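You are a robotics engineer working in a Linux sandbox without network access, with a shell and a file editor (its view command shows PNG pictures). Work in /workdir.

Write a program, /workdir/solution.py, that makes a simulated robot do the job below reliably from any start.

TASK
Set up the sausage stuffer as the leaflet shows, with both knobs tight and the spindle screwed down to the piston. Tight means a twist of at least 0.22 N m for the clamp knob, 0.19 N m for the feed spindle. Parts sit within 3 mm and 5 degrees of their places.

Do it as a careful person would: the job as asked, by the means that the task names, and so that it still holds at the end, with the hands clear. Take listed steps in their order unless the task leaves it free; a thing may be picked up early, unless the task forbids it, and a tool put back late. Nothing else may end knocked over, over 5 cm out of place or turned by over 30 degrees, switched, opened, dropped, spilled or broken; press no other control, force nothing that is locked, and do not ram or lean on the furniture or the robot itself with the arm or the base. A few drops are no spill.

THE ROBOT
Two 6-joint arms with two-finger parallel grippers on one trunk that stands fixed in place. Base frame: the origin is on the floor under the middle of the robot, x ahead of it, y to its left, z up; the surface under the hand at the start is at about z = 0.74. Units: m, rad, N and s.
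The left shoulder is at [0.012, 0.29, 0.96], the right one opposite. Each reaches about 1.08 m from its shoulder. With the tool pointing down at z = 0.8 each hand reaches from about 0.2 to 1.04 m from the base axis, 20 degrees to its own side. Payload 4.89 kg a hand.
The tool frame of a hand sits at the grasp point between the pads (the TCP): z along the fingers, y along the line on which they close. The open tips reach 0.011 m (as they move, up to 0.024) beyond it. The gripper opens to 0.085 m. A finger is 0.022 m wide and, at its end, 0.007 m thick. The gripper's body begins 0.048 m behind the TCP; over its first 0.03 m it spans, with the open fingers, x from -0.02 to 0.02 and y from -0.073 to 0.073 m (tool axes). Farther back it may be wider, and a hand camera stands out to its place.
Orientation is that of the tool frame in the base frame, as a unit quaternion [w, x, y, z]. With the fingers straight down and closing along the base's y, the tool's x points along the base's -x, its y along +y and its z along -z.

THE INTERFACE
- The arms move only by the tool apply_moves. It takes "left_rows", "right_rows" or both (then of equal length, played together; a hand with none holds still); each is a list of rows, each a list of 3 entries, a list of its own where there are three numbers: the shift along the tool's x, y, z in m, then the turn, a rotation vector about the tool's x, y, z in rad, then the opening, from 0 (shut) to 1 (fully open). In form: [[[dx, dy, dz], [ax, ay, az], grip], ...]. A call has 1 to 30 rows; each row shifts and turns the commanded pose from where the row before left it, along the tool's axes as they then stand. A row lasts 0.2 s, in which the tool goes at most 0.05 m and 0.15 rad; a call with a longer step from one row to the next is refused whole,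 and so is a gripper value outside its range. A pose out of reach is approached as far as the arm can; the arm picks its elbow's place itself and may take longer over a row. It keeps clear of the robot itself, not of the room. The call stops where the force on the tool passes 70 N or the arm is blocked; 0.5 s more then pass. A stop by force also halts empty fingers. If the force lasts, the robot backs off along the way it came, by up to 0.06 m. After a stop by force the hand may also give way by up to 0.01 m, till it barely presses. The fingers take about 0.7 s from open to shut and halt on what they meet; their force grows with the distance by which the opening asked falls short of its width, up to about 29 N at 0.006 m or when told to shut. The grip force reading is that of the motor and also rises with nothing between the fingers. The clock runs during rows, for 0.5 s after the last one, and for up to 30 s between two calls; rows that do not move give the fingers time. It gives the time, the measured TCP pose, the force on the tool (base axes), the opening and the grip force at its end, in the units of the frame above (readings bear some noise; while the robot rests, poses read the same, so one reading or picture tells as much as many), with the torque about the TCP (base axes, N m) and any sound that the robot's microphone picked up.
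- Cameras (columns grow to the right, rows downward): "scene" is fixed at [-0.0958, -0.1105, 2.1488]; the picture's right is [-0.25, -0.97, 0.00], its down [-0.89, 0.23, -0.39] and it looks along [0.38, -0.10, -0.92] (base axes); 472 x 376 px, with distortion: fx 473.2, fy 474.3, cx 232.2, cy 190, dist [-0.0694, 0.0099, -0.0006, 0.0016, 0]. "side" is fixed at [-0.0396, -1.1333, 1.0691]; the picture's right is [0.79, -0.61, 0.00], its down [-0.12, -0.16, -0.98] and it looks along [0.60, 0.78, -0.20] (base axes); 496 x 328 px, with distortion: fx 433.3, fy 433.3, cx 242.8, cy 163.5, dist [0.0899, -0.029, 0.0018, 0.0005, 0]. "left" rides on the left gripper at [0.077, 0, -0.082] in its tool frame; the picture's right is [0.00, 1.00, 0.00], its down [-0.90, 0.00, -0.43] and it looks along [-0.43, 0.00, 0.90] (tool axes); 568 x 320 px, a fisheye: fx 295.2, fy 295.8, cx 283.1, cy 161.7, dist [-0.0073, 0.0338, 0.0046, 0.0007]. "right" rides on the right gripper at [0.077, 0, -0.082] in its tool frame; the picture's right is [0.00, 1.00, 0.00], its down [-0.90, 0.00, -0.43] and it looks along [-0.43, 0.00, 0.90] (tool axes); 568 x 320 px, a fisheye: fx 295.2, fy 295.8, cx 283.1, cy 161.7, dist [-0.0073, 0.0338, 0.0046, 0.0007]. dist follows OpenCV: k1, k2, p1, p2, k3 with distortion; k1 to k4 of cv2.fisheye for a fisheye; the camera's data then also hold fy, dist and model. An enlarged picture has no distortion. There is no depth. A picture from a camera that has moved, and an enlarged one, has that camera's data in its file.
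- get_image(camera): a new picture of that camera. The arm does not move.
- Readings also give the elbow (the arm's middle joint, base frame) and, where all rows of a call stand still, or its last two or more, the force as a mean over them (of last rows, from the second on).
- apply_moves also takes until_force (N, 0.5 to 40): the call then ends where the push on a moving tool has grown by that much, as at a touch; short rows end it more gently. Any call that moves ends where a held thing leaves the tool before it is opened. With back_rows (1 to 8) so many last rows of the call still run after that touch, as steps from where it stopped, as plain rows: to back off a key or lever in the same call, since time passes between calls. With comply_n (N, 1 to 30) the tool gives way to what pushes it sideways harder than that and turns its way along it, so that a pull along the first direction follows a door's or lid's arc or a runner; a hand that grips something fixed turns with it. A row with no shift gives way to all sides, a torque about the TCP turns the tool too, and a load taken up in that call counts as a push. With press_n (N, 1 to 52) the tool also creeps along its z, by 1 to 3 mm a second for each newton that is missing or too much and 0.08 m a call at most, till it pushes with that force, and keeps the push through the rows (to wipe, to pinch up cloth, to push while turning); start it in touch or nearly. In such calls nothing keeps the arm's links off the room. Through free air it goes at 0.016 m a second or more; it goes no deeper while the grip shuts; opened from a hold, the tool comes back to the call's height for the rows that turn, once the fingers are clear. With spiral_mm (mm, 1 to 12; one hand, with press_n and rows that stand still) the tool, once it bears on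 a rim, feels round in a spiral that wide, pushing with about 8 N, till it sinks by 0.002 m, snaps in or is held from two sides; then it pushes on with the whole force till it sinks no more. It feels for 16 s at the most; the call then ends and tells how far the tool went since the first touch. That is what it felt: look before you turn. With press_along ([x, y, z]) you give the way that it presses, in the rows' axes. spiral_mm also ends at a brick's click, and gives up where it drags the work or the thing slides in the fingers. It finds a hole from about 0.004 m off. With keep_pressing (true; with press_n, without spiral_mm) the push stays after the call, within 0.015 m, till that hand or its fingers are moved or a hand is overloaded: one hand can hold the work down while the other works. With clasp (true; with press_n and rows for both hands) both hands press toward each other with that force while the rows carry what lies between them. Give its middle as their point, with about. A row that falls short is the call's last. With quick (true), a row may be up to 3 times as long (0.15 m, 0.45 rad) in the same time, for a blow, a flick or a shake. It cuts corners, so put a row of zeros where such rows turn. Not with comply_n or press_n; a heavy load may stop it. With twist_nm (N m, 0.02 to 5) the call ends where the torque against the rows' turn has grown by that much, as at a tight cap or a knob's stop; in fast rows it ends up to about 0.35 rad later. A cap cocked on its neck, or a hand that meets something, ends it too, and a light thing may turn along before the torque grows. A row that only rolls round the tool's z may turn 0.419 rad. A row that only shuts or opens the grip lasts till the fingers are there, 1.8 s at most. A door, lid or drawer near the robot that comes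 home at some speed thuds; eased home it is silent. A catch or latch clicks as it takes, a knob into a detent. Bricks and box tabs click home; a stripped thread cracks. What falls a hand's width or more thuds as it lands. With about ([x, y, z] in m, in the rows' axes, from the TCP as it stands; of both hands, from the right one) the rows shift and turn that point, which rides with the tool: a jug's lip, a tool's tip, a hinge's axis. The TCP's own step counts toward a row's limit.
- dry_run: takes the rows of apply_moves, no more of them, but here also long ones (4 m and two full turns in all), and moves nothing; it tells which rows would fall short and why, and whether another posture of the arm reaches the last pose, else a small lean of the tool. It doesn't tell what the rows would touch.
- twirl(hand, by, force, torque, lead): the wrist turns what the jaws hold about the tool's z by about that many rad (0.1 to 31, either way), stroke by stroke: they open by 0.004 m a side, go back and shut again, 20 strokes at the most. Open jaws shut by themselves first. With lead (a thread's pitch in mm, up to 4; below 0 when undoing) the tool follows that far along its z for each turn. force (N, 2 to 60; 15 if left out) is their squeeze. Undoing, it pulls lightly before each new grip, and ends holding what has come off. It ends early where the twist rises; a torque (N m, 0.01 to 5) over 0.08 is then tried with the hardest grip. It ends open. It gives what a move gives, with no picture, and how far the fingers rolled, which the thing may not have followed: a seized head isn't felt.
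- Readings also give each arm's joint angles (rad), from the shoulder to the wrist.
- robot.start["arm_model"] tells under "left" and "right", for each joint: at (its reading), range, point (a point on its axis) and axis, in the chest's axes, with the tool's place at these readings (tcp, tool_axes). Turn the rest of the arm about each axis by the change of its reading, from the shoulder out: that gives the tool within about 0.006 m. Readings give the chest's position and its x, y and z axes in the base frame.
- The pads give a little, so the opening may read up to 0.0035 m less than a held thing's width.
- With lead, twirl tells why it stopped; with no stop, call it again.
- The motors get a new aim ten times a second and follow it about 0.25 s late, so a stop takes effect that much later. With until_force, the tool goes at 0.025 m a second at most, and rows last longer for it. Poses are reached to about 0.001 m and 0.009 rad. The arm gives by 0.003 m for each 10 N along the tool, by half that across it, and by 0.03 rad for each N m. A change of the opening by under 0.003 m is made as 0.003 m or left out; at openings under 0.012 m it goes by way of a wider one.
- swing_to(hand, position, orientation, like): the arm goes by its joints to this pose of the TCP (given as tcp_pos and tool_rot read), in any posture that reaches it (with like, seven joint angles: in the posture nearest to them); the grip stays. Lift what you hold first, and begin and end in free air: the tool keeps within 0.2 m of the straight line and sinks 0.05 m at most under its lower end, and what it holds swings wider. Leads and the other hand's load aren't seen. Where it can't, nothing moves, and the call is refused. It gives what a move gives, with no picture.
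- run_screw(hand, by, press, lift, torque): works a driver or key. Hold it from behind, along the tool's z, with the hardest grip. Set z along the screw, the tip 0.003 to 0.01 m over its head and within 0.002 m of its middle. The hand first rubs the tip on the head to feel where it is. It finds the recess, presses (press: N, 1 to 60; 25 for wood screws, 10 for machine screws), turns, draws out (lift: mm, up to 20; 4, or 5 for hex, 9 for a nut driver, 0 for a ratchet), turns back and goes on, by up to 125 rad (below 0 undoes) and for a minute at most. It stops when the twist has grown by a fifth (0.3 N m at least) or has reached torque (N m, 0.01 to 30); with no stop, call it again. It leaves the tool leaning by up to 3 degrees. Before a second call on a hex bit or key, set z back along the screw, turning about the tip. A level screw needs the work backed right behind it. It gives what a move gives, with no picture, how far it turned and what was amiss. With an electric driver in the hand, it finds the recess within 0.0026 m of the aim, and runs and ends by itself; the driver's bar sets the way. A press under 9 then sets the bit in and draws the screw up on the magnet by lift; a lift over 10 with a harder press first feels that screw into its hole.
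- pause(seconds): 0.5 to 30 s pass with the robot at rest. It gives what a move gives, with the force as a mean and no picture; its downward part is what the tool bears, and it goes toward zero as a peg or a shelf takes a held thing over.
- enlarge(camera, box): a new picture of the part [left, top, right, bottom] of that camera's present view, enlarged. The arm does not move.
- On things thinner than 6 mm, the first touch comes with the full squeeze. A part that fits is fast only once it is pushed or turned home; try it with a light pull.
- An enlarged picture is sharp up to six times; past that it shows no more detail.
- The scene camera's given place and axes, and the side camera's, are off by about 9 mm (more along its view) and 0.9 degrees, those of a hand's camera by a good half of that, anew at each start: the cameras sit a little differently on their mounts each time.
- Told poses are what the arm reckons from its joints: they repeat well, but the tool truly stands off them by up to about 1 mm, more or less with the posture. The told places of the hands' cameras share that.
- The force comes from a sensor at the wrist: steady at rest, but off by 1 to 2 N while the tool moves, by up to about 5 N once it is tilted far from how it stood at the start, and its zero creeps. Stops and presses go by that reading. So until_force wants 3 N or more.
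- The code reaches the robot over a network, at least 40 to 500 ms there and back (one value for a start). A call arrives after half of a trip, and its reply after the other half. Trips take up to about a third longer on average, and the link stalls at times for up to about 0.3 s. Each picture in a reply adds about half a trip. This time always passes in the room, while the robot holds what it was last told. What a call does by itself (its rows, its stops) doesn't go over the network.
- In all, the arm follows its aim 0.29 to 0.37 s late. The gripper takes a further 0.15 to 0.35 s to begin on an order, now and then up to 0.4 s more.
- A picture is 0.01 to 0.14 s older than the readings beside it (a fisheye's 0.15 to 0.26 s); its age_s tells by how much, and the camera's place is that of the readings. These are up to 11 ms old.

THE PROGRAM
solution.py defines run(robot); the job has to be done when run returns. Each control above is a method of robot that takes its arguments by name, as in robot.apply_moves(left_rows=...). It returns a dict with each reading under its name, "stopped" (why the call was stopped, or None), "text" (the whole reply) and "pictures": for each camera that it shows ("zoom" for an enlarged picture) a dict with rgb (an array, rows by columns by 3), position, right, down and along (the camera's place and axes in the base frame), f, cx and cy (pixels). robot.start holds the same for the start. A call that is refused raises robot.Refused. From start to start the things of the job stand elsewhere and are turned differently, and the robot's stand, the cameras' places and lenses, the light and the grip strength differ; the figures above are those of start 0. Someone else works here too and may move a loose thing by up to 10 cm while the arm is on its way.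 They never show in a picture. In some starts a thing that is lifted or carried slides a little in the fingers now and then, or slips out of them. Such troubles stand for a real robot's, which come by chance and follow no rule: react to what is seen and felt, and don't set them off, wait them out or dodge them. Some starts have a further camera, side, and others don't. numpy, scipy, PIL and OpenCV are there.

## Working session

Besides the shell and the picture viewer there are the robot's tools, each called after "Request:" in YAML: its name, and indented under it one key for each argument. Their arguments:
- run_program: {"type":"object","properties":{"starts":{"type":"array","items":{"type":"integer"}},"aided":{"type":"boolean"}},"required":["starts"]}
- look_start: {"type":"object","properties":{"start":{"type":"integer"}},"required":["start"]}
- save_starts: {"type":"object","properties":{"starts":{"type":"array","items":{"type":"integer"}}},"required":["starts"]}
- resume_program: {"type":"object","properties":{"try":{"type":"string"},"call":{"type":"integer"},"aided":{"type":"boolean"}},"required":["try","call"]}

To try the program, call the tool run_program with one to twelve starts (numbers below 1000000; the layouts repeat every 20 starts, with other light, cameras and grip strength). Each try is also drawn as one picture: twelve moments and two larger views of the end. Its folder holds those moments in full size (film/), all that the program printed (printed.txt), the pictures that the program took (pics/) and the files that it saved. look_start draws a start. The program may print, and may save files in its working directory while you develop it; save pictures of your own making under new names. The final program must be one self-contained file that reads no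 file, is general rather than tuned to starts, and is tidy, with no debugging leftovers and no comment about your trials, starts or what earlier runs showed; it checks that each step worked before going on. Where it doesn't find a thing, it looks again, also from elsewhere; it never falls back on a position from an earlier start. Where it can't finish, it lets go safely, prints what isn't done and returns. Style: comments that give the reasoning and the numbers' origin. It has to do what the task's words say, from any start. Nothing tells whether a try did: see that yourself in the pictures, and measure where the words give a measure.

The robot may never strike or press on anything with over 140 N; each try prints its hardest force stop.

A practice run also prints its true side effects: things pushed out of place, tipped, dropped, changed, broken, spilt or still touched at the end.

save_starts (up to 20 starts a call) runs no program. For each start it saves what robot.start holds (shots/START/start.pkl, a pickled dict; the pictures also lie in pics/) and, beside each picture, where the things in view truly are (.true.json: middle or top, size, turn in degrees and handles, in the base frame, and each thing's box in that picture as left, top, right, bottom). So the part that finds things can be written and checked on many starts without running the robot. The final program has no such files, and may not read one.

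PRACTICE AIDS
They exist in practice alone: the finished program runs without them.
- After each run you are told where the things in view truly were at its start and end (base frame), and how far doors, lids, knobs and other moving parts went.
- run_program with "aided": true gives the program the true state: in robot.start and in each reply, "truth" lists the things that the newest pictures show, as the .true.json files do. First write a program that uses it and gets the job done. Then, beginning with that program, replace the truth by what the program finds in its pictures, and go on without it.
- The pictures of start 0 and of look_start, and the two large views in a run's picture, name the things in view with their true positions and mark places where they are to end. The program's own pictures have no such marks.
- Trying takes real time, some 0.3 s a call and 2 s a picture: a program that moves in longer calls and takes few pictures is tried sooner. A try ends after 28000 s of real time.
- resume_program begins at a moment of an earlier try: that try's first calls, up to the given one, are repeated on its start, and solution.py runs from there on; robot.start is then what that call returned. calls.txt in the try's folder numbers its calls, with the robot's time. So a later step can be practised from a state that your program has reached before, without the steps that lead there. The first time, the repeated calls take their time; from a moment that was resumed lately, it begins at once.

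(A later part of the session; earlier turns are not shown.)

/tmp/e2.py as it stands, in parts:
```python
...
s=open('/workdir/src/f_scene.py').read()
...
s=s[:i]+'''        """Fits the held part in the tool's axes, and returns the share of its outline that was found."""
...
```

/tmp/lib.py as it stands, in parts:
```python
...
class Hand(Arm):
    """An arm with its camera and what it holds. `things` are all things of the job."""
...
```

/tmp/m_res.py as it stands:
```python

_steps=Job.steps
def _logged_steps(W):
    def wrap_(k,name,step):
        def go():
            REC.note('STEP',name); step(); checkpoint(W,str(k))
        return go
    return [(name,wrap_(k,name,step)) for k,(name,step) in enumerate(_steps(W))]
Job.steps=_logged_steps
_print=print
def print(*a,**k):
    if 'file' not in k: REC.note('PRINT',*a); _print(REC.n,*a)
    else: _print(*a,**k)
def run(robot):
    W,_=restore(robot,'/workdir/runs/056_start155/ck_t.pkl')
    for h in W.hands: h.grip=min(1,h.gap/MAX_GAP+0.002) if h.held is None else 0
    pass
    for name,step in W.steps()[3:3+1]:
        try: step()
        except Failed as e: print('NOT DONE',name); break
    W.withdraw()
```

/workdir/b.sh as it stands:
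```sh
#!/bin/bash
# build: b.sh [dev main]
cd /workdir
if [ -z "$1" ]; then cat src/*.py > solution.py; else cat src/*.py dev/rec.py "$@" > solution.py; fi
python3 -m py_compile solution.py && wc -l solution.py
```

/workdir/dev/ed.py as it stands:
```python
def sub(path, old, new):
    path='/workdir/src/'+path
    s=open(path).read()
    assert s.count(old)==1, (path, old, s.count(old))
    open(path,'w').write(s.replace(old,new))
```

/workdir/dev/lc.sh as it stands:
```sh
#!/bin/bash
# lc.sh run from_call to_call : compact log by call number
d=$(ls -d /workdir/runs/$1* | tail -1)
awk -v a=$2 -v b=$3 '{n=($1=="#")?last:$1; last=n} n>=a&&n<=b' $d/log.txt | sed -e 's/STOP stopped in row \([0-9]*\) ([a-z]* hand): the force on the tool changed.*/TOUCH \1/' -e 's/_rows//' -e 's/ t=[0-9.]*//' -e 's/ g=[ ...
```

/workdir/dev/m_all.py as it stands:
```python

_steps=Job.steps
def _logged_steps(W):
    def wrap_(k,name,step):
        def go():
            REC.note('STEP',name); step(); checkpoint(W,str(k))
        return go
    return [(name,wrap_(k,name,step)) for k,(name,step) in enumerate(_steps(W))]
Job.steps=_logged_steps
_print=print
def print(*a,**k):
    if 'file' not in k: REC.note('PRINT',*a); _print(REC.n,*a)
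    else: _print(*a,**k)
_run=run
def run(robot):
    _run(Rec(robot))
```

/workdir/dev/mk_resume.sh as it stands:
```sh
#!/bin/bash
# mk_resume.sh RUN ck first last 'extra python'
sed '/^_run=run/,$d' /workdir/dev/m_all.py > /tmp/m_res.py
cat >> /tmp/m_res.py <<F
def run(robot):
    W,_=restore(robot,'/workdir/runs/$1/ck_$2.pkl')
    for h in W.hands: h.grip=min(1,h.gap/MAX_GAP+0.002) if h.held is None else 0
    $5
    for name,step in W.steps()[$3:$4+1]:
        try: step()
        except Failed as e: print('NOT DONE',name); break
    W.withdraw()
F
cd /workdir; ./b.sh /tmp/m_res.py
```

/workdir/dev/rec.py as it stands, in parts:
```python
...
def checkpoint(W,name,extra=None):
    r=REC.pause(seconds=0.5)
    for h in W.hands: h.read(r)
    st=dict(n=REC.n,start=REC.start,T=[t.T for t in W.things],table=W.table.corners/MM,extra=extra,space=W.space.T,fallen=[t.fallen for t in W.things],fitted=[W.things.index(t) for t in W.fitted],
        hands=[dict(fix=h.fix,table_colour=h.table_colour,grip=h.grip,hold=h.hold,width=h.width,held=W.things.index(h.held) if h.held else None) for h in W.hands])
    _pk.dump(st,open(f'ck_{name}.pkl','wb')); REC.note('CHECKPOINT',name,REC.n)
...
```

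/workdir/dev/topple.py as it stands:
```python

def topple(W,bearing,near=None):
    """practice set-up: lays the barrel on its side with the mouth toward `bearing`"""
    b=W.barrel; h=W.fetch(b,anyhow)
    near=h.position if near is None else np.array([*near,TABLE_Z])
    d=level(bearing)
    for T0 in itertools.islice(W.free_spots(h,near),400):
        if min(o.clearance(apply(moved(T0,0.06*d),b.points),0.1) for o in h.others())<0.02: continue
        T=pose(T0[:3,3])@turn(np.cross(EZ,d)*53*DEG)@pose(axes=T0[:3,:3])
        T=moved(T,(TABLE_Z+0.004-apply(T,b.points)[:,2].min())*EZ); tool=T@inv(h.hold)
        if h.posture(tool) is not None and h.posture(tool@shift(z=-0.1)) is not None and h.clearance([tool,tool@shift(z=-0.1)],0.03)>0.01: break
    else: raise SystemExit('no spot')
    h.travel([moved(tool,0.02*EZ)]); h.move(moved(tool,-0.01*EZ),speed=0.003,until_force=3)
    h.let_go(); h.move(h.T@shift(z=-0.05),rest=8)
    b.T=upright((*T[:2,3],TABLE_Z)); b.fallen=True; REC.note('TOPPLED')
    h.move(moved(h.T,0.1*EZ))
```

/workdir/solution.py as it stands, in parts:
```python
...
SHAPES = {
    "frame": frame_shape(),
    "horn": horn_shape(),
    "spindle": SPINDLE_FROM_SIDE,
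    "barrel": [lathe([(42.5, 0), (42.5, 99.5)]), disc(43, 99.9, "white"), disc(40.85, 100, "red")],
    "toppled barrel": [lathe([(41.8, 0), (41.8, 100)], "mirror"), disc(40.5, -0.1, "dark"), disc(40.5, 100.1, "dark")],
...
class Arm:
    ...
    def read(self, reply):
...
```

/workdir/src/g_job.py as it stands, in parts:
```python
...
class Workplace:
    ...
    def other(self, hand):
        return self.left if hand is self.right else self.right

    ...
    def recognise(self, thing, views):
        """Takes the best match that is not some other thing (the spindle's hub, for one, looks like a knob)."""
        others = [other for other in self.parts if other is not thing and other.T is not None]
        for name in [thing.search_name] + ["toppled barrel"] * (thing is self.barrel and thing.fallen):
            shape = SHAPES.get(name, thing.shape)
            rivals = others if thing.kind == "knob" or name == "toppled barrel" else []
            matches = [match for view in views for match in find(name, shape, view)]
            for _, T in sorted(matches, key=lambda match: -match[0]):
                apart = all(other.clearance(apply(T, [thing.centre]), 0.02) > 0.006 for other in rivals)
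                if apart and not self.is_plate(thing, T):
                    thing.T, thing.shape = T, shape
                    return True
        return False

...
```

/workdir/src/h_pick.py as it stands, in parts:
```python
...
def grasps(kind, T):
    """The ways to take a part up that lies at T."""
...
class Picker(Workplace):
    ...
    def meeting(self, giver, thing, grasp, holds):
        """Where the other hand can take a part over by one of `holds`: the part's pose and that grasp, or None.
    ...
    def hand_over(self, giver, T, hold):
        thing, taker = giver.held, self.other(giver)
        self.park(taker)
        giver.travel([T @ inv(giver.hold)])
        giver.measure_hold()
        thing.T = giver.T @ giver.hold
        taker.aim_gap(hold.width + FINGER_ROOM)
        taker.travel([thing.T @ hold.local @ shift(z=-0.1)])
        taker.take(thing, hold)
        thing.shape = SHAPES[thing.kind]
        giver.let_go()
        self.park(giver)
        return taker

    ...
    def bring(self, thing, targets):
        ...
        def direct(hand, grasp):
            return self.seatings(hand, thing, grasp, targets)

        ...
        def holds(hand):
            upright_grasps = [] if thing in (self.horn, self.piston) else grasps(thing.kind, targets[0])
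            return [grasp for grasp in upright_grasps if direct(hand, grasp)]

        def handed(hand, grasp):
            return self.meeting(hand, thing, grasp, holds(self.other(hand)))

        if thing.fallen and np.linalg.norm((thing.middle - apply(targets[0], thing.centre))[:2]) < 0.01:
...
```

```bash
cd /workdir && W=150 dev/lc.sh 057_start155 97 150
```

```text
99 mv left=13 p=[0.5102,0.2202,0.9495] F=[0.15,-0.36,0.61] M=[0.04,0.05,-0.02] gap=0.0852 q6=-0.276  
   # fit 100 check 0.04 d [-1.87, 0.46, -1.11, -0.49, -1.83, -0.77]
102 mv left=9 p=[0.5106,0.2203,1.0902] F=[0.05,-1.05,0.26] M=[0.18,0.02,-0.02] gap=0.0852 q6=-0.276  
105 mv left=10 p=[0.4888,0.3143,0.941] F=[0.38,-0.81,0.61] M=[0.16,0.06,-0.01] gap=0.0852 q6=-0.309  
   # fit 106 check 0.66 d [0.34, 4.82, -1.81, 3.26, -0.95, 2.04]
108 mv left=17 p=[0.4891,0.3138,0.9433] F=[0.31,-0.7,0.28] M=[0.11,0.11,-0.01] gap=0.0852 q6=-1.876  
   # fit 109 check 0.76 d [0.04, -0.99, 0.13, -0.81, -0.04, -40.86]
   # fit 109 check 0.63 d [-0.18, 0.3, 0.02, 0.32, 0.02, -3.65]
111 mv left=10 p=[0.4898,0.3137,0.8372] F=[0.93,-0.25,0.39] M=[0.0,0.1,0.0] gap=0.0852 q6=-1.412  
   # fit 112 check 0.69 d [-0.66, -0.37, -0.21, -0.23, -0.35, -8.94]
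   # fit 112 check 0.6 d [-0.0, 0.38, 0.24, 0.21, 0.44, 11.21]
113 mv left=5 p=[0.4899,0.3139,0.8275] F=[0.55,-0.81,0.4] M=[0.11,0.1,0.0] gap=0.0852 q6=-1.41  
114 mv left=13 until_force=6 p=[0.4895,0.314,0.7874] F=[0.4,-1.1,0.4] M=[0.17,0.08,0.0] gap=0.0852 q6=-1.412  
115 mv left=3 p=[0.4894,0.3141,0.7876] F=[0.13,-0.65,1.04] M=[-0.19,0.0,-0.04] gap=0.0848 q6=-1.412  
116 mv left=9 p=[0.4896,0.3141,0.8367] F=[0.43,-0.29,-6.25] M=[0.08,0.08,-0.02] gap=0.0848 q6=-1.41  
   # fit 117 measure_hold 0.67 d [-0.17, -0.13, 2.42, 0.09, 0.56, -0.19]
   # fit 117 measure_hold 0.69 d [0.02, -0.12, -0.01, -0.1, 0.01, 0.08]
120 mv left=30 p=[0.5939,-0.2127,0.9633] F=[0.8,1.1,-6.3] M=[-0.13,0.09,-0.12] gap=0.0848 q6=2.112  
121 mv left=4 p=[0.5984,-0.2365,0.9634] F=[0.25,1.27,-5.77] M=[-0.16,0.0,-0.06] gap=0.0848 q6=2.278  
   # fit 122 measure_hold 0.76 d [-3.6, -0.02, 3.66, 0.0, 3.89, 0.04]
   # fit 122 measure_hold 0.71 d [0.05, -0.1, -0.02, -0.07, 0.03, 0.08]
124 mv right=24 p=[0.6255,-0.3642,1.0472] F=[-0.48,1.11,0.12] M=[-0.18,-0.15,-0.04] gap=0.024 q6=1.897  
125 mv right=9 p=[0.6251,-0.3248,1.0027] F=[-0.43,0.78,0.12] M=[-0.16,-0.1,0.0] gap=0.024 q6=1.986  
126 mv right=13 until_force=6 p=[0.6257,-0.2987,0.9722] F=[-0.1,1.4,0.3] M=[-0.23,-0.08,0.03] gap=0.024 q6=2.042  
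127 mv right=3 p=[0.6253,-0.2983,0.9722] F=[-1.63,2.29,0.95] M=[-0.13,-0.07,0.14] gap=0.0044 q6=2.035  
128 mv left=3 p=[0.5992,-0.2368,0.9641] F=[2.15,0.44,-1.43] M=[0.02,-0.02,-0.06] gap=0.0852 q6=2.276  
129 mv left=4 p=[0.5982,-0.2053,0.9958] F=[0.5,0.9,0.5] M=[0.01,0.05,-0.12] gap=0.0852 q6=2.234  
131 mv left=23 p=[0.4187,0.3854,1.2011] F=[0.85,-0.53,0.46] M=[0.14,0.2,-0.02] gap=0.0852 q6=-0.283  
133 mv right=30 p=[0.6435,-0.0075,1.0598] F=[0.3,0.5,-5.9] M=[0.09,0.16,0.01] gap=0.004 q6=-0.183  
134 mv right=13 p=[0.6459,0.0293,0.913] F=[0.06,0.86,-5.74] M=[-0.04,0.28,0.02] gap=0.004 q6=-0.508  
   # fit 135 measure_hold 0.76 d [1.1, 0.17, 7.06, 0.1, -5.15, 0.1]
   # fit 135 measure_hold 0.75 d [0.18, 0.51, -0.12, 0.38, 0.72, 0.01]
   # fit 136 sight_frame 0.84 d [0.08, 0.24, 0.15, -0.0, -0.0, -0.05]
137 mv right=3 p=[0.6469,0.0308,0.9111] F=[-0.04,0.46,-5.62] M=[0.06,0.19,0.0] gap=0.004 q6=-0.503  
138 mv right=14 until_force=4 p=[0.6469,0.0307,0.9045] F=[0.5,0.3,-6.0] M=[0.09,0.26,0.02] gap=0.004 q6=-0.503  
139 mv right=10 until_force=7 p=[0.6464,0.0308,0.9006] F=[0.4,0.4,-4.7] M=[0.09,0.18,0.01] gap=0.004 q6=-0.503 TOUCH 7
   # fit 140 measure_hold 0.75 d [-0.01, 0.02, 0.01, 0.05, -0.03, 0.02]
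   # fit 140 measure_hold 0.75 d [-0.0, 0.05, 0.03, 0.06, 0.08, 0.0]
141 mv right=3 p=[0.6465,0.0308,0.9006] F=[0.03,0.37,-0.82] M=[-0.05,-0.05,0.01] gap=0.016 q6=-0.503  
142 mv right=4 p=[0.6488,0.0335,0.9444] F=[0.2,0.4,0.3] M=[-0.06,0.0,-0.02] gap=0.016 q6=-0.501  
   # fit 143 sight_frame 0.86 d [0.27, 0.13, 0.15, 0.01, -0.05, -0.01]
   # fit 144 check 0.99 d [0.09, 0.13, -0.52, -0.01, -0.01, 0.0]
145 pause seconds=0.5 p=[0.6488,0.0335,0.9447] F=[0.2,0.48,0.26] M=[-0.11,-0.03,0.0] gap=0.016 q6=-0.501  
   # CHECKPOINT 3 145
147 mv right=24 p=[0.4197,-0.5994,1.2011] F=[0.07,0.82,0.31] M=[-0.14,-0.01,-0.01] gap=0.016 q6=-0.801  
```

View /workdir/runs/057_start155/film.png

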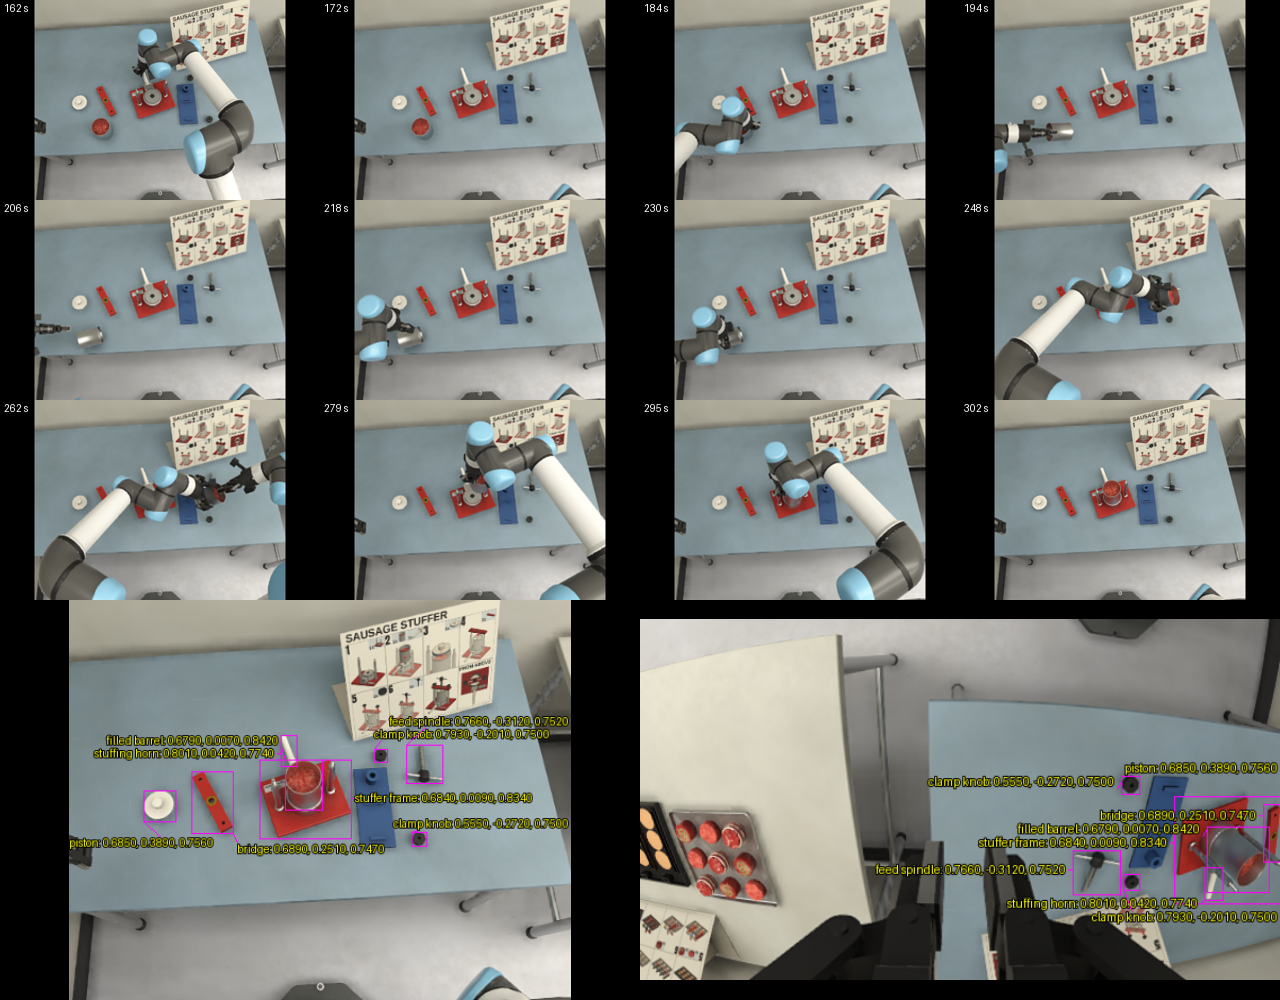

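```bash
cd /workdir && cat >> dev/topple.py <<'E'
_fm=Hand.find_mouth
def _fm_logged(s):
    a=s.hold.copy(); cm=globals()['colour_maps']
    def spy(rgb):
        m=cm(rgb); print('mouth red',round(float(m['red'].mean()),2),'rgb',np.round(rgb.mean((0,1)),2)); return m
    globals()['colour_maps']=spy
    try: _fm(s)
    finally: globals()['colour_maps']=cm
    print('flipped',not np.allclose(a,s.hold),'mouth at camera',s.hold[0,2]>0)
Hand.find_mouth=_fm_logged
E
cat > dev/mk_topple.sh <<'E'
#!/bin/bash
# mk_topple.sh RUN bearing near
cd /workdir; dev/mk_resume.sh $1 2 3 3 "topple(W,$2,$3); checkpoint(W,'t')" >/dev/null; ./b.sh dev/topple.py /tmp/m_res.py
E
chmod +x dev/mk_topple.sh; dev/mk_topple.sh 052_start157 200 "(0.75,0.25)"
```

```text
2143 solution.py
```

Request:
resume_program:
  try: "052_start157"
  call: 72

```text
start 157: the program ran to its end; ended at 327 s after 90 calls; force stops 0; side effects: none; picture: runs/058_start157/film.png
truly, at the start (base frame, m): stuffer frame middle [0.644, -0.012, 0.834], turned 176.0 degrees; stuffing horn middle [0.458, -0.282, 0.766], turned 88.0 degrees; filled barrel middle [0.479, 0.199, 0.79], turned -96.0 degrees; piston middle [0.626, 0.273, 0.756], turned -76.0 degrees; bridge middle [0.432, -0.078, 0.747], turned 66.0 degrees; clamp knob middle [0.549, -0.387, 0.75], turned 21.0 degrees; clamp knob middle [0.667, -0.379, 0.75], turned 114.0 degrees; feed spindle middle [0.649, -0.236, 0.756], turned -134.0 degrees; drying board middle [0.533, -0.265, 0.759], turned -81.0 degrees; leaflet middle [0.926, -0.291, 0.873], turned -95.0 degrees
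truly, at the end (base frame, m): stuffer frame middle [0.644, -0.012, 0.834], turned 176.0 degrees; stuffing horn middle [0.651, 0.109, 0.774], turned 176.0 degrees; filled barrel middle [0.643, -0.017, 0.842], turned 82.0 degrees; piston middle [0.606, 0.296, 0.756], turned -90.0 degrees; bridge middle [0.432, -0.078, 0.747], turned 66.0 degrees; clamp knob middle [0.549, -0.387, 0.75], turned 21.0 degrees; clamp knob middle [0.667, -0.379, 0.75], turned 114.0 degrees; feed spindle middle [0.649, -0.236, 0.756], turned -134.0 degrees
131 mouth red 1.0 rgb [0.8  0.31 0.25]
131 flipped True mouth at camera True
```

```bash
cd /workdir && W=150 dev/lc.sh 058_start157 84 135 | grep -v "fit " | head -40; dev/mk_topple.sh 052_start160 10 "(0.55,0.1)"
```

```text
84 mv left=3 p=[0.486,0.2396,0.8427] F=[-0.18,-0.61,0.83] M=[0.08,-0.02,-0.04] gap=0.0044 q6=-0.072  
85 mv left=9 p=[0.4863,0.2396,0.8926] F=[0.16,-0.25,-5.96] M=[0.29,-0.03,-0.01] gap=0.0044 q6=-0.073  
88 mv left=23 p=[0.7021,0.2597,0.8753] F=[1.41,-2.07,-7.97] M=[0.37,0.26,0.25] gap=0.0044 q6=-0.169  
89 mv left=14 until_force=3 p=[0.702,0.2598,0.853] F=[0.9,-2.1,-4.6] M=[0.33,0.12,0.23] gap=0.0044 q6=-0.18 TOUCH 12
90 mv left=3 p=[0.7019,0.2597,0.8529] F=[0.86,-2.3,-2.35] M=[0.25,-0.06,0.23] gap=0.016 q6=-0.18  
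91 mv left=4 p=[0.6687,0.2471,0.8808] F=[0.6,-2.3,-0.2] M=[0.22,-0.07,0.23] gap=0.016 q6=-0.155  
92 mv left=13 p=[0.6315,0.2336,0.9103] F=[1.65,-2.31,-2.3] M=[0.29,-0.1,0.27] gap=0.016 q6=-0.117  
   # TOPPLED
93 mv left=7 p=[0.6319,0.2335,1.0098] F=[1.0,-2.0,-2.0] M=[0.25,-0.12,0.18] gap=0.016 q6=-0.119  
94 pause seconds=0.5 p=[0.4187,-0.6019,1.1964] F=[-0.11,0.49,-0.1] M=[-0.08,-0.01,0.0] gap=0.0304 q6=-0.815  
   # CHECKPOINT t 94
   # STEP fitting the barrel
96 mv left=13 p=[0.7795,0.2497,0.9504] F=[0.35,-0.06,0.35] M=[-0.05,0.05,0.0] gap=0.0848 q6=-0.18  
99 mv left=9 p=[0.7798,0.2497,1.0899] F=[0.32,-0.36,0.62] M=[0.07,0.06,-0.02] gap=0.0848 q6=-0.178  
102 mv left=15 p=[0.4208,0.3647,1.1997] F=[0.18,0.06,0.3] M=[0.02,0.07,0.0] gap=0.0848 q6=-0.232  
103 mv left=13 p=[0.72,0.2596,1.2] F=[-0.13,-0.33,0.06] M=[0.01,-0.04,0.01] gap=0.0848 q6=0.037  
106 mv left=12 p=[0.4804,0.2595,1.2008] F=[-0.28,-0.11,0.45] M=[0.02,0.0,-0.01] gap=0.0848 q6=0.063  
109 mv right=17 p=[0.7203,-0.28,1.1995] F=[0.11,-0.01,0.53] M=[0.01,-0.03,0.02] gap=0.0304 q6=0.014  
112 mv right=12 p=[0.4802,-0.2814,1.1997] F=[0.47,-0.01,0.25] M=[0.0,0.11,-0.01] gap=0.0304 q6=0.009  
116 mv right=14 p=[0.4204,-0.5997,1.1992] F=[0.37,0.31,0.5] M=[-0.08,0.11,0.0] gap=0.0304 q6=-0.806  
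118 mv left=14 p=[0.6802,0.2241,0.9418] F=[0.25,0.01,-0.06] M=[0.02,-0.05,0.0] gap=0.0848 q6=-0.202  
121 mv left=17 p=[0.6821,0.2255,0.9432] F=[-0.32,-0.41,-0.08] M=[0.05,-0.04,-0.01] gap=0.0848 q6=-1.775  
124 mv left=23 p=[0.6801,0.2263,0.8374] F=[-0.22,-0.06,-0.06] M=[-0.05,-0.07,-0.01] gap=0.0848 q6=0.52  
126 mv left=5 p=[0.6814,0.2245,0.8272] F=[0.1,-0.09,0.12] M=[0.01,0.01,0.0] gap=0.0848 q6=0.536  
127 mv left=12 until_force=6 p=[0.6808,0.2252,0.7874] F=[-0.3,1.8,0.6] M=[0.02,0.07,0.0] gap=0.0852 q6=0.536  
128 mv left=3 p=[0.6807,0.2252,0.7876] F=[-0.58,0.98,0.73] M=[0.01,-0.19,0.04] gap=0.0848 q6=0.536  
129 mv left=15 p=[0.7008,0.2252,0.8387] F=[0.0,-0.05,-6.35] M=[0.0,0.06,-0.01] gap=0.0848 q6=0.532  
   # PRINT mouth red 1.0 rgb [0.8  0.31 0.25]
   # PRINT flipped True mouth at camera True
133 mv left=30 p=[0.5002,-0.2367,0.9658] F=[0.3,-1.2,-5.1] M=[0.19,0.03,-0.02] gap=0.0848 q6=2.361  
134 mv left=1 p=[0.5003,-0.2367,0.9659] F=[0.35,-1.2,-5.25] M=[0.17,0.02,-0.02] gap=0.0848 q6=2.361  
2143 solution.py
```

Request:
resume_program:
  try: "052_start160"
  call: 89

```text
start 160: the program ran to its end; ended at 356 s after 72 calls; force stops 0; side effects: none; picture: runs/059_start160/film.png
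truly, at the start (base frame, m): stuffer frame middle [0.484, -0.242, 0.834], turned 177.0 degrees; stuffing horn middle [0.328, -0.534, 0.753], turned -136.0 degrees; filled barrel middle [0.449, -0.044, 0.79], turned -145.0 degrees; piston middle [0.674, -0.023, 0.756], turned 47.0 degrees; bridge middle [0.417, 0.116, 0.747], turned 37.0 degrees; clamp knob middle [0.48, -0.534, 0.75], turned 2.0 degrees; clamp knob middle [0.318, -0.238, 0.75], turned -114.0 degrees; feed spindle middle [0.35, -0.424, 0.766], turned -168.0 degrees; drying board middle [0.436, -0.427, 0.759], turned -97.0 degrees; leaflet middle [0.74, -0.588, 0.873], turned -92.0 degrees
truly, at the end (base frame, m): stuffer frame middle [0.484, -0.242, 0.834], turned 177.0 degrees; stuffing horn middle [0.49, -0.121, 0.774], turned 177.0 degrees; filled barrel middle [0.484, -0.247, 0.842], turned 84.0 degrees; piston middle [0.674, -0.023, 0.756], turned 47.0 degrees; bridge middle [0.417, 0.116, 0.747], turned 37.0 degrees; clamp knob middle [0.48, -0.534, 0.75], turned 2.0 degrees; clamp knob middle [0.318, -0.238, 0.75], turned -114.0 degrees; feed spindle middle [0.35, -0.424, 0.766], turned -168.0 degrees
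129 mouth red 0.0 rgb [0.89 0.92 0.93]
129 flipped False mouth at camera False
```

```bash
cd /workdir && for r in 037 042 043 048 052; do for d in runs/${r}_*; do [ -s $d/printed.txt ] && { echo "== $d"; cut -c1-110 $d/printed.txt | head -5; }; done; done; ls runs | cut -c1-3 | uniq -c | tr '\n' ' '
```

```text
== runs/037_start100
159 Try 1: the fingers missed the bridge.
== runs/037_start105
110 Try 1: the frame is not where it was.
401 Try 1: the spindle slipped out of the right hand.
== runs/037_start108
280 Try 1: the knob slipped out of the right hand.
== runs/037_start111
54 Try 1: the bridge was moved.
== runs/037_start114
86 Try 1: the barrel was moved.
== runs/037_start115
110 Try 1: the piston slipped out of the left hand.
== runs/037_start116
193 Try 1: the piston does not go into its place.
250 Try 1: the fingers missed the knob.
== runs/042_start102
348 Try 1: the spindle slipped out of the right hand.
361 Try 2: the spindle slipped out of the right hand.
== runs/042_start103
305 Try 1: the fingers missed the knob.
== runs/042_start127
282 Try 1: the fingers missed the knob.
== runs/043_start149
Try 1: the right hand cannot reach [ 0.505 -0.087  0.82 ].
Try 2: the right hand finds no way to where it has to go.
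Try 3: the right hand finds no way to where it has to go.
Try 4: the right hand finds no way to where it has to go.
Try 5: the right hand finds no way to where it has to go.
== runs/043_start150
Try 1: the knob slipped out of the right hand.
Try 1: the knob was moved.
Try 2: the left hand finds no way to where it has to go.
Try 3: the left hand finds no way to where it has to go.
Try 4: the left hand finds no way to where it has to go.
== runs/048_start149
86 Try 1: the barrel was moved.
99 Try 2: the barrel slipped out of the left hand.
383 Try 1: the spindle slipped out of the right hand.
== runs/048_start150
111 Try 1: the piston was moved.
150 Try 1: the bridge slipped out of the left hand.
== runs/052_start154
57 Try 1: the horn slipped out of the right hand.
108 Try 1: the barrel slipped out of the left hand.
150 Try 2: the barrel is nowhere to be seen.
210 Try 3: the barrel is nowhere to be seen.
232 Try 4: the barrel is nowhere to be seen.
== runs/052_start156
84 Try 1: the barrel was moved.
== runs/052_start158
130 Try 1: the piston was moved.
== runs/052_start159
115 Try 1: the piston was moved.
== runs/052_start163
153 Try 1: the piston slipped out of the left hand.
234 Try 1: the thread of the knob has not taken.
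306 Try 2: the knob does not go into its place.
422 Try 3: the knob does not go into its place.
      1 002       1 003       1 004      12 005       1 006       2 007       1 008       1 009       1 010       1 011       1 012       2 013       1 014       1 015       1 016       1 017       1 018       1 019       1 020       1 021       1 022       6 023      12 024       2 025       2 026       8 027      12 028       1 029      12 030       1 031       1 032       1 033      12 034      12 035      10 036      12 037       1 038       1 039       1 040       1 041      12 042      12 043       1 044       1 045       1 046       1 047       2 048       1 049       1 050       1 051      12 052       1 053       1 054       1 055       1 056       1 057       1 058       1 059 
```

```bash
cd /workdir && cat > /tmp/e.py <<'E'
exec(open('/workdir/dev/ed.py').read())
sub('g_job.py','''        """Takes the best match that is not some other thing (the spindle's hub, for one, looks like a knob)."""
''','''        """Takes the best match that is not some other thing (the spindle's hub, for one, looks like a knob).

        A fallen barrel whose meat is not to be seen from above is then looked for on its side.
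        """
''')
sub('h_pick.py','''        thing.shape = SHAPES[thing.kind]
''','''        thing.shape = SHAPES[thing.kind]        # a toppled barrel is now held by its mouth, and is seen so again
''')
sub('h_pick.py','''            upright_grasps = [] if thing in (self.horn, self.piston) else grasps(thing.kind, targets[0])
            return [grasp for grasp in upright_grasps if direct(hand, grasp)]

        def handed(hand, grasp):
            return self.meeting(hand, thing, grasp, holds(self.other(hand)))
''','''            return [grasp for grasp in grasps(thing.kind, targets[0]) if direct(hand, grasp)]

        def handed(hand, grasp):
            if thing.kind in ("knob", "spindle", "bridge") or thing.toppled:
                return self.meeting(hand, thing, grasp, holds(self.other(hand)))
            return None
''')
E
python /tmp/e.py; diff -r dev/src_052 src; cat dev/ff.sh; ./b.sh; awk 'length>120' solution.py; python -m pyflakes solution.py 2>&1 | head
```

```text
diff -r dev/src_052/b1_models.py src/b1_models.py
54a55
>     "toppled barrel": [lathe([(41.8, 0), (41.8, 100)], "mirror"), disc(40.5, -0.1, "dark"), disc(40.5, 100.1, "dark")],
diff -r dev/src_052/d_fit.py src/d_fit.py
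25a26
>     "mirror": lambda r, g, b: [200 * g, -200 * g, 300 * (r - b)],
diff -r dev/src_052/e_find.py src/e_find.py
32a33
>     "toppled barrel": Search(np.eye(4), 0.043, 0, "ground", LOOSE),
38c39,40
< # head. A knob that may lie any way up is just a spot of black and brass, and such a bridge a red stripe.
---
> # head. A knob that may lie any way up is just a spot of black and brass, such a bridge a red stripe, and a barrel on
> # its side a large spot of steel.
43c45,46
<              "fallen bridge": [box((-88, 88), (-15, 15), (0, 1)), box((-84, 84), (-6, 6), (1, 2), "red")]}
---
>              "fallen bridge": [box((-88, 88), (-15, 15), (0, 1)), box((-84, 84), (-6, 6), (1, 2), "red")],
>              "toppled barrel": [lathe([(62, 0), (62, 1)]), disc(35, 2, "steel")]}
136a140,143
>     if name == "toppled barrel":
>         # The end that is in view mirrors the table, which draws the template off along the axis.
>         turns = [turn(EZ * yaw * DEG) @ lying(0, 0) for yaw in range(0, 180, 20)]
>         return [rest @ shift(z=z * MM) for rest in tumbled("barrel", T, 0.05, turns) for z in (0, 15, -15)]
diff -r dev/src_052/f_scene.py src/f_scene.py
53a54,57
>     def toppled(self):
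>         return self.shape is SHAPES["toppled barrel"]
> 
>     @property
239a244,254
> 
>     def find_mouth(self):
>         """Looks into the camera's end of a barrel held by its belly, at the spot where the meat would show.
> 
>         That is 28 mm inside and near the wall's far side. The foot's recess is only 8 mm deep, and bare steel.
>         """
>         spot = apply(self.T, apply(self.hold, self.held.centre) + (0.022, 0, 0.03))
>         view = self.shoot(spot, 0.03)
>         pixels = view.project(spot + np.array([self.T[:3, 1] * y for y in np.linspace(-0.015, 0.015, 31)]))
>         if (colour_maps(view.colours(pixels[None]))["red"].mean() > 0.5) != (self.hold[0, 2] > 0):
>             self.hold = self.hold @ shift(z=0.1) @ turn(EY * math.pi)
diff -r dev/src_052/g_job.py src/g_job.py
107,114c107,120
<         """Takes the best match that is not some other thing (the spindle's hub, for one, looks like a knob)."""
<         rivals = [other for other in self.parts if thing.kind == "knob" and other is not thing and other.T is not None]
<         matches = [match for view in views for match in find(thing.search_name, thing.shape, view)]
<         for _, T in sorted(matches, key=lambda match: -match[0]):
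<             apart = all(other.clearance(apply(T, [thing.centre]), 0.02) > 0.006 for other in rivals)
<             if apart and not self.is_plate(thing, T):
<                 thing.T = T
<                 return True
---
>         """Takes the best match that is not some other thing (the spindle's hub, for one, looks like a knob).
> 
>         A fallen barrel whose meat is not to be seen from above is then looked for on its side.
>         """
>         others = [other for other in self.parts if other is not thing and other.T is not None]
>         for name in [thing.search_name] + ["toppled barrel"] * (thing is self.barrel and thing.fallen):
>             shape = SHAPES.get(name, thing.shape)
>             rivals = others if thing.kind == "knob" or name == "toppled barrel" else []
>             matches = [match for view in views for match in find(name, shape, view)]
>             for _, T in sorted(matches, key=lambda match: -match[0]):
>                 apart = all(other.clearance(apply(T, [thing.centre]), 0.02) > 0.006 for other in rivals)
>                 if apart and not self.is_plate(thing, T):
>                     thing.T, thing.shape = T, shape
>                     return True
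diff -r dev/src_052/h_pick.py src/h_pick.py
28a29,31
>     if kind == "barrel" and T[2, 2] < 0.5:
>         # On its side it rolls to the middle between the open jaws, which can then just take its belly.
>         return [grasp_at((0, 0, 50), level(bearing), side * EZ, 85, 7) for side in (1, -1)]
30c33
<         # Wider than the jaws, so it is pinched by its wall; the tips stay 6 mm above the meat.
---
>         # Its rim is wider than the jaws, so it is pinched by its wall; the tips stay 6 mm above the meat.
155a159,160
>         if thing.toppled:
>             hand.find_mouth()
209a215
>         thing.shape = SHAPES[thing.kind]        # a toppled barrel is now held by its mouth, and is seen so again
312,313c318,319
<         That is the hand that takes it up, or the other one after a hand-over (the lying spindle, a tumbled knob or
<         bridge). Where neither will do, the part is first carried toward the middle, between the arms.
---
>         That is the hand that takes it up, or the other one after a hand-over (the lying spindle; a tumbled knob,
>         bridge or barrel). Where neither will do, the part is first carried toward the middle, between the arms.
323,324c329
<             upright_grasps = grasps(thing.kind, targets[0]) if thing.kind in ("knob", "spindle", "bridge") else []
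<             return [grasp for grasp in upright_grasps if direct(hand, grasp)]
---
>             return [grasp for grasp in grasps(thing.kind, targets[0]) if direct(hand, grasp)]
327c332,334
<             return self.meeting(hand, thing, grasp, holds(self.other(hand)))
---
>             if thing.kind in ("knob", "spindle", "bridge") or thing.toppled:
>                 return self.meeting(hand, thing, grasp, holds(self.other(hand)))
>             return None
diff -r dev/src_052/k_run.py src/k_run.py
29a30
>                 hand.held.fallen = True     # it may sit askew in the fingers, and tumble as they open
#!/bin/bash
# ff.sh mode seed starts... (split over two processes)
export OMP_NUM_THREADS=1 OPENBLAS_NUM_THREADS=1
m=$1; s=$2; shift 2; a=(); b=(); i=0
for k in "$@"; do if (( i++ % 2 )); then a+=($k); else b+=($k); fi; done
python3 /workdir/dev/fake.py $m $s ${a[@]} > /tmp/f1.txt 2>&1 &
python3 /workdir/dev/fake.py $m $s ${b[@]} > /tmp/f2.txt 2>&1; wait
cat /tmp/f1.txt /tmp/f2.txt | sort -n | cut -c1-420
2013 solution.py
python3.13: No module named pyflakes
```

```bash
cd /workdir && rm -rf dev/src_060 && cp -r src dev/src_060 && grep -n "REC\|_pk\|open(" solution.py; timeout 560 dev/ff.sh n 1 0 1 4 7 13 14 | cut -c1-160
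```

```text
0 None 11s r:barrel down
1 None 11s 
4 None 10s l:frame
7 None 15s l:frame r:knob,down,l:knob<0>(5s)
13 None 12s l:barrel down r:frame
14 None 9s 
```

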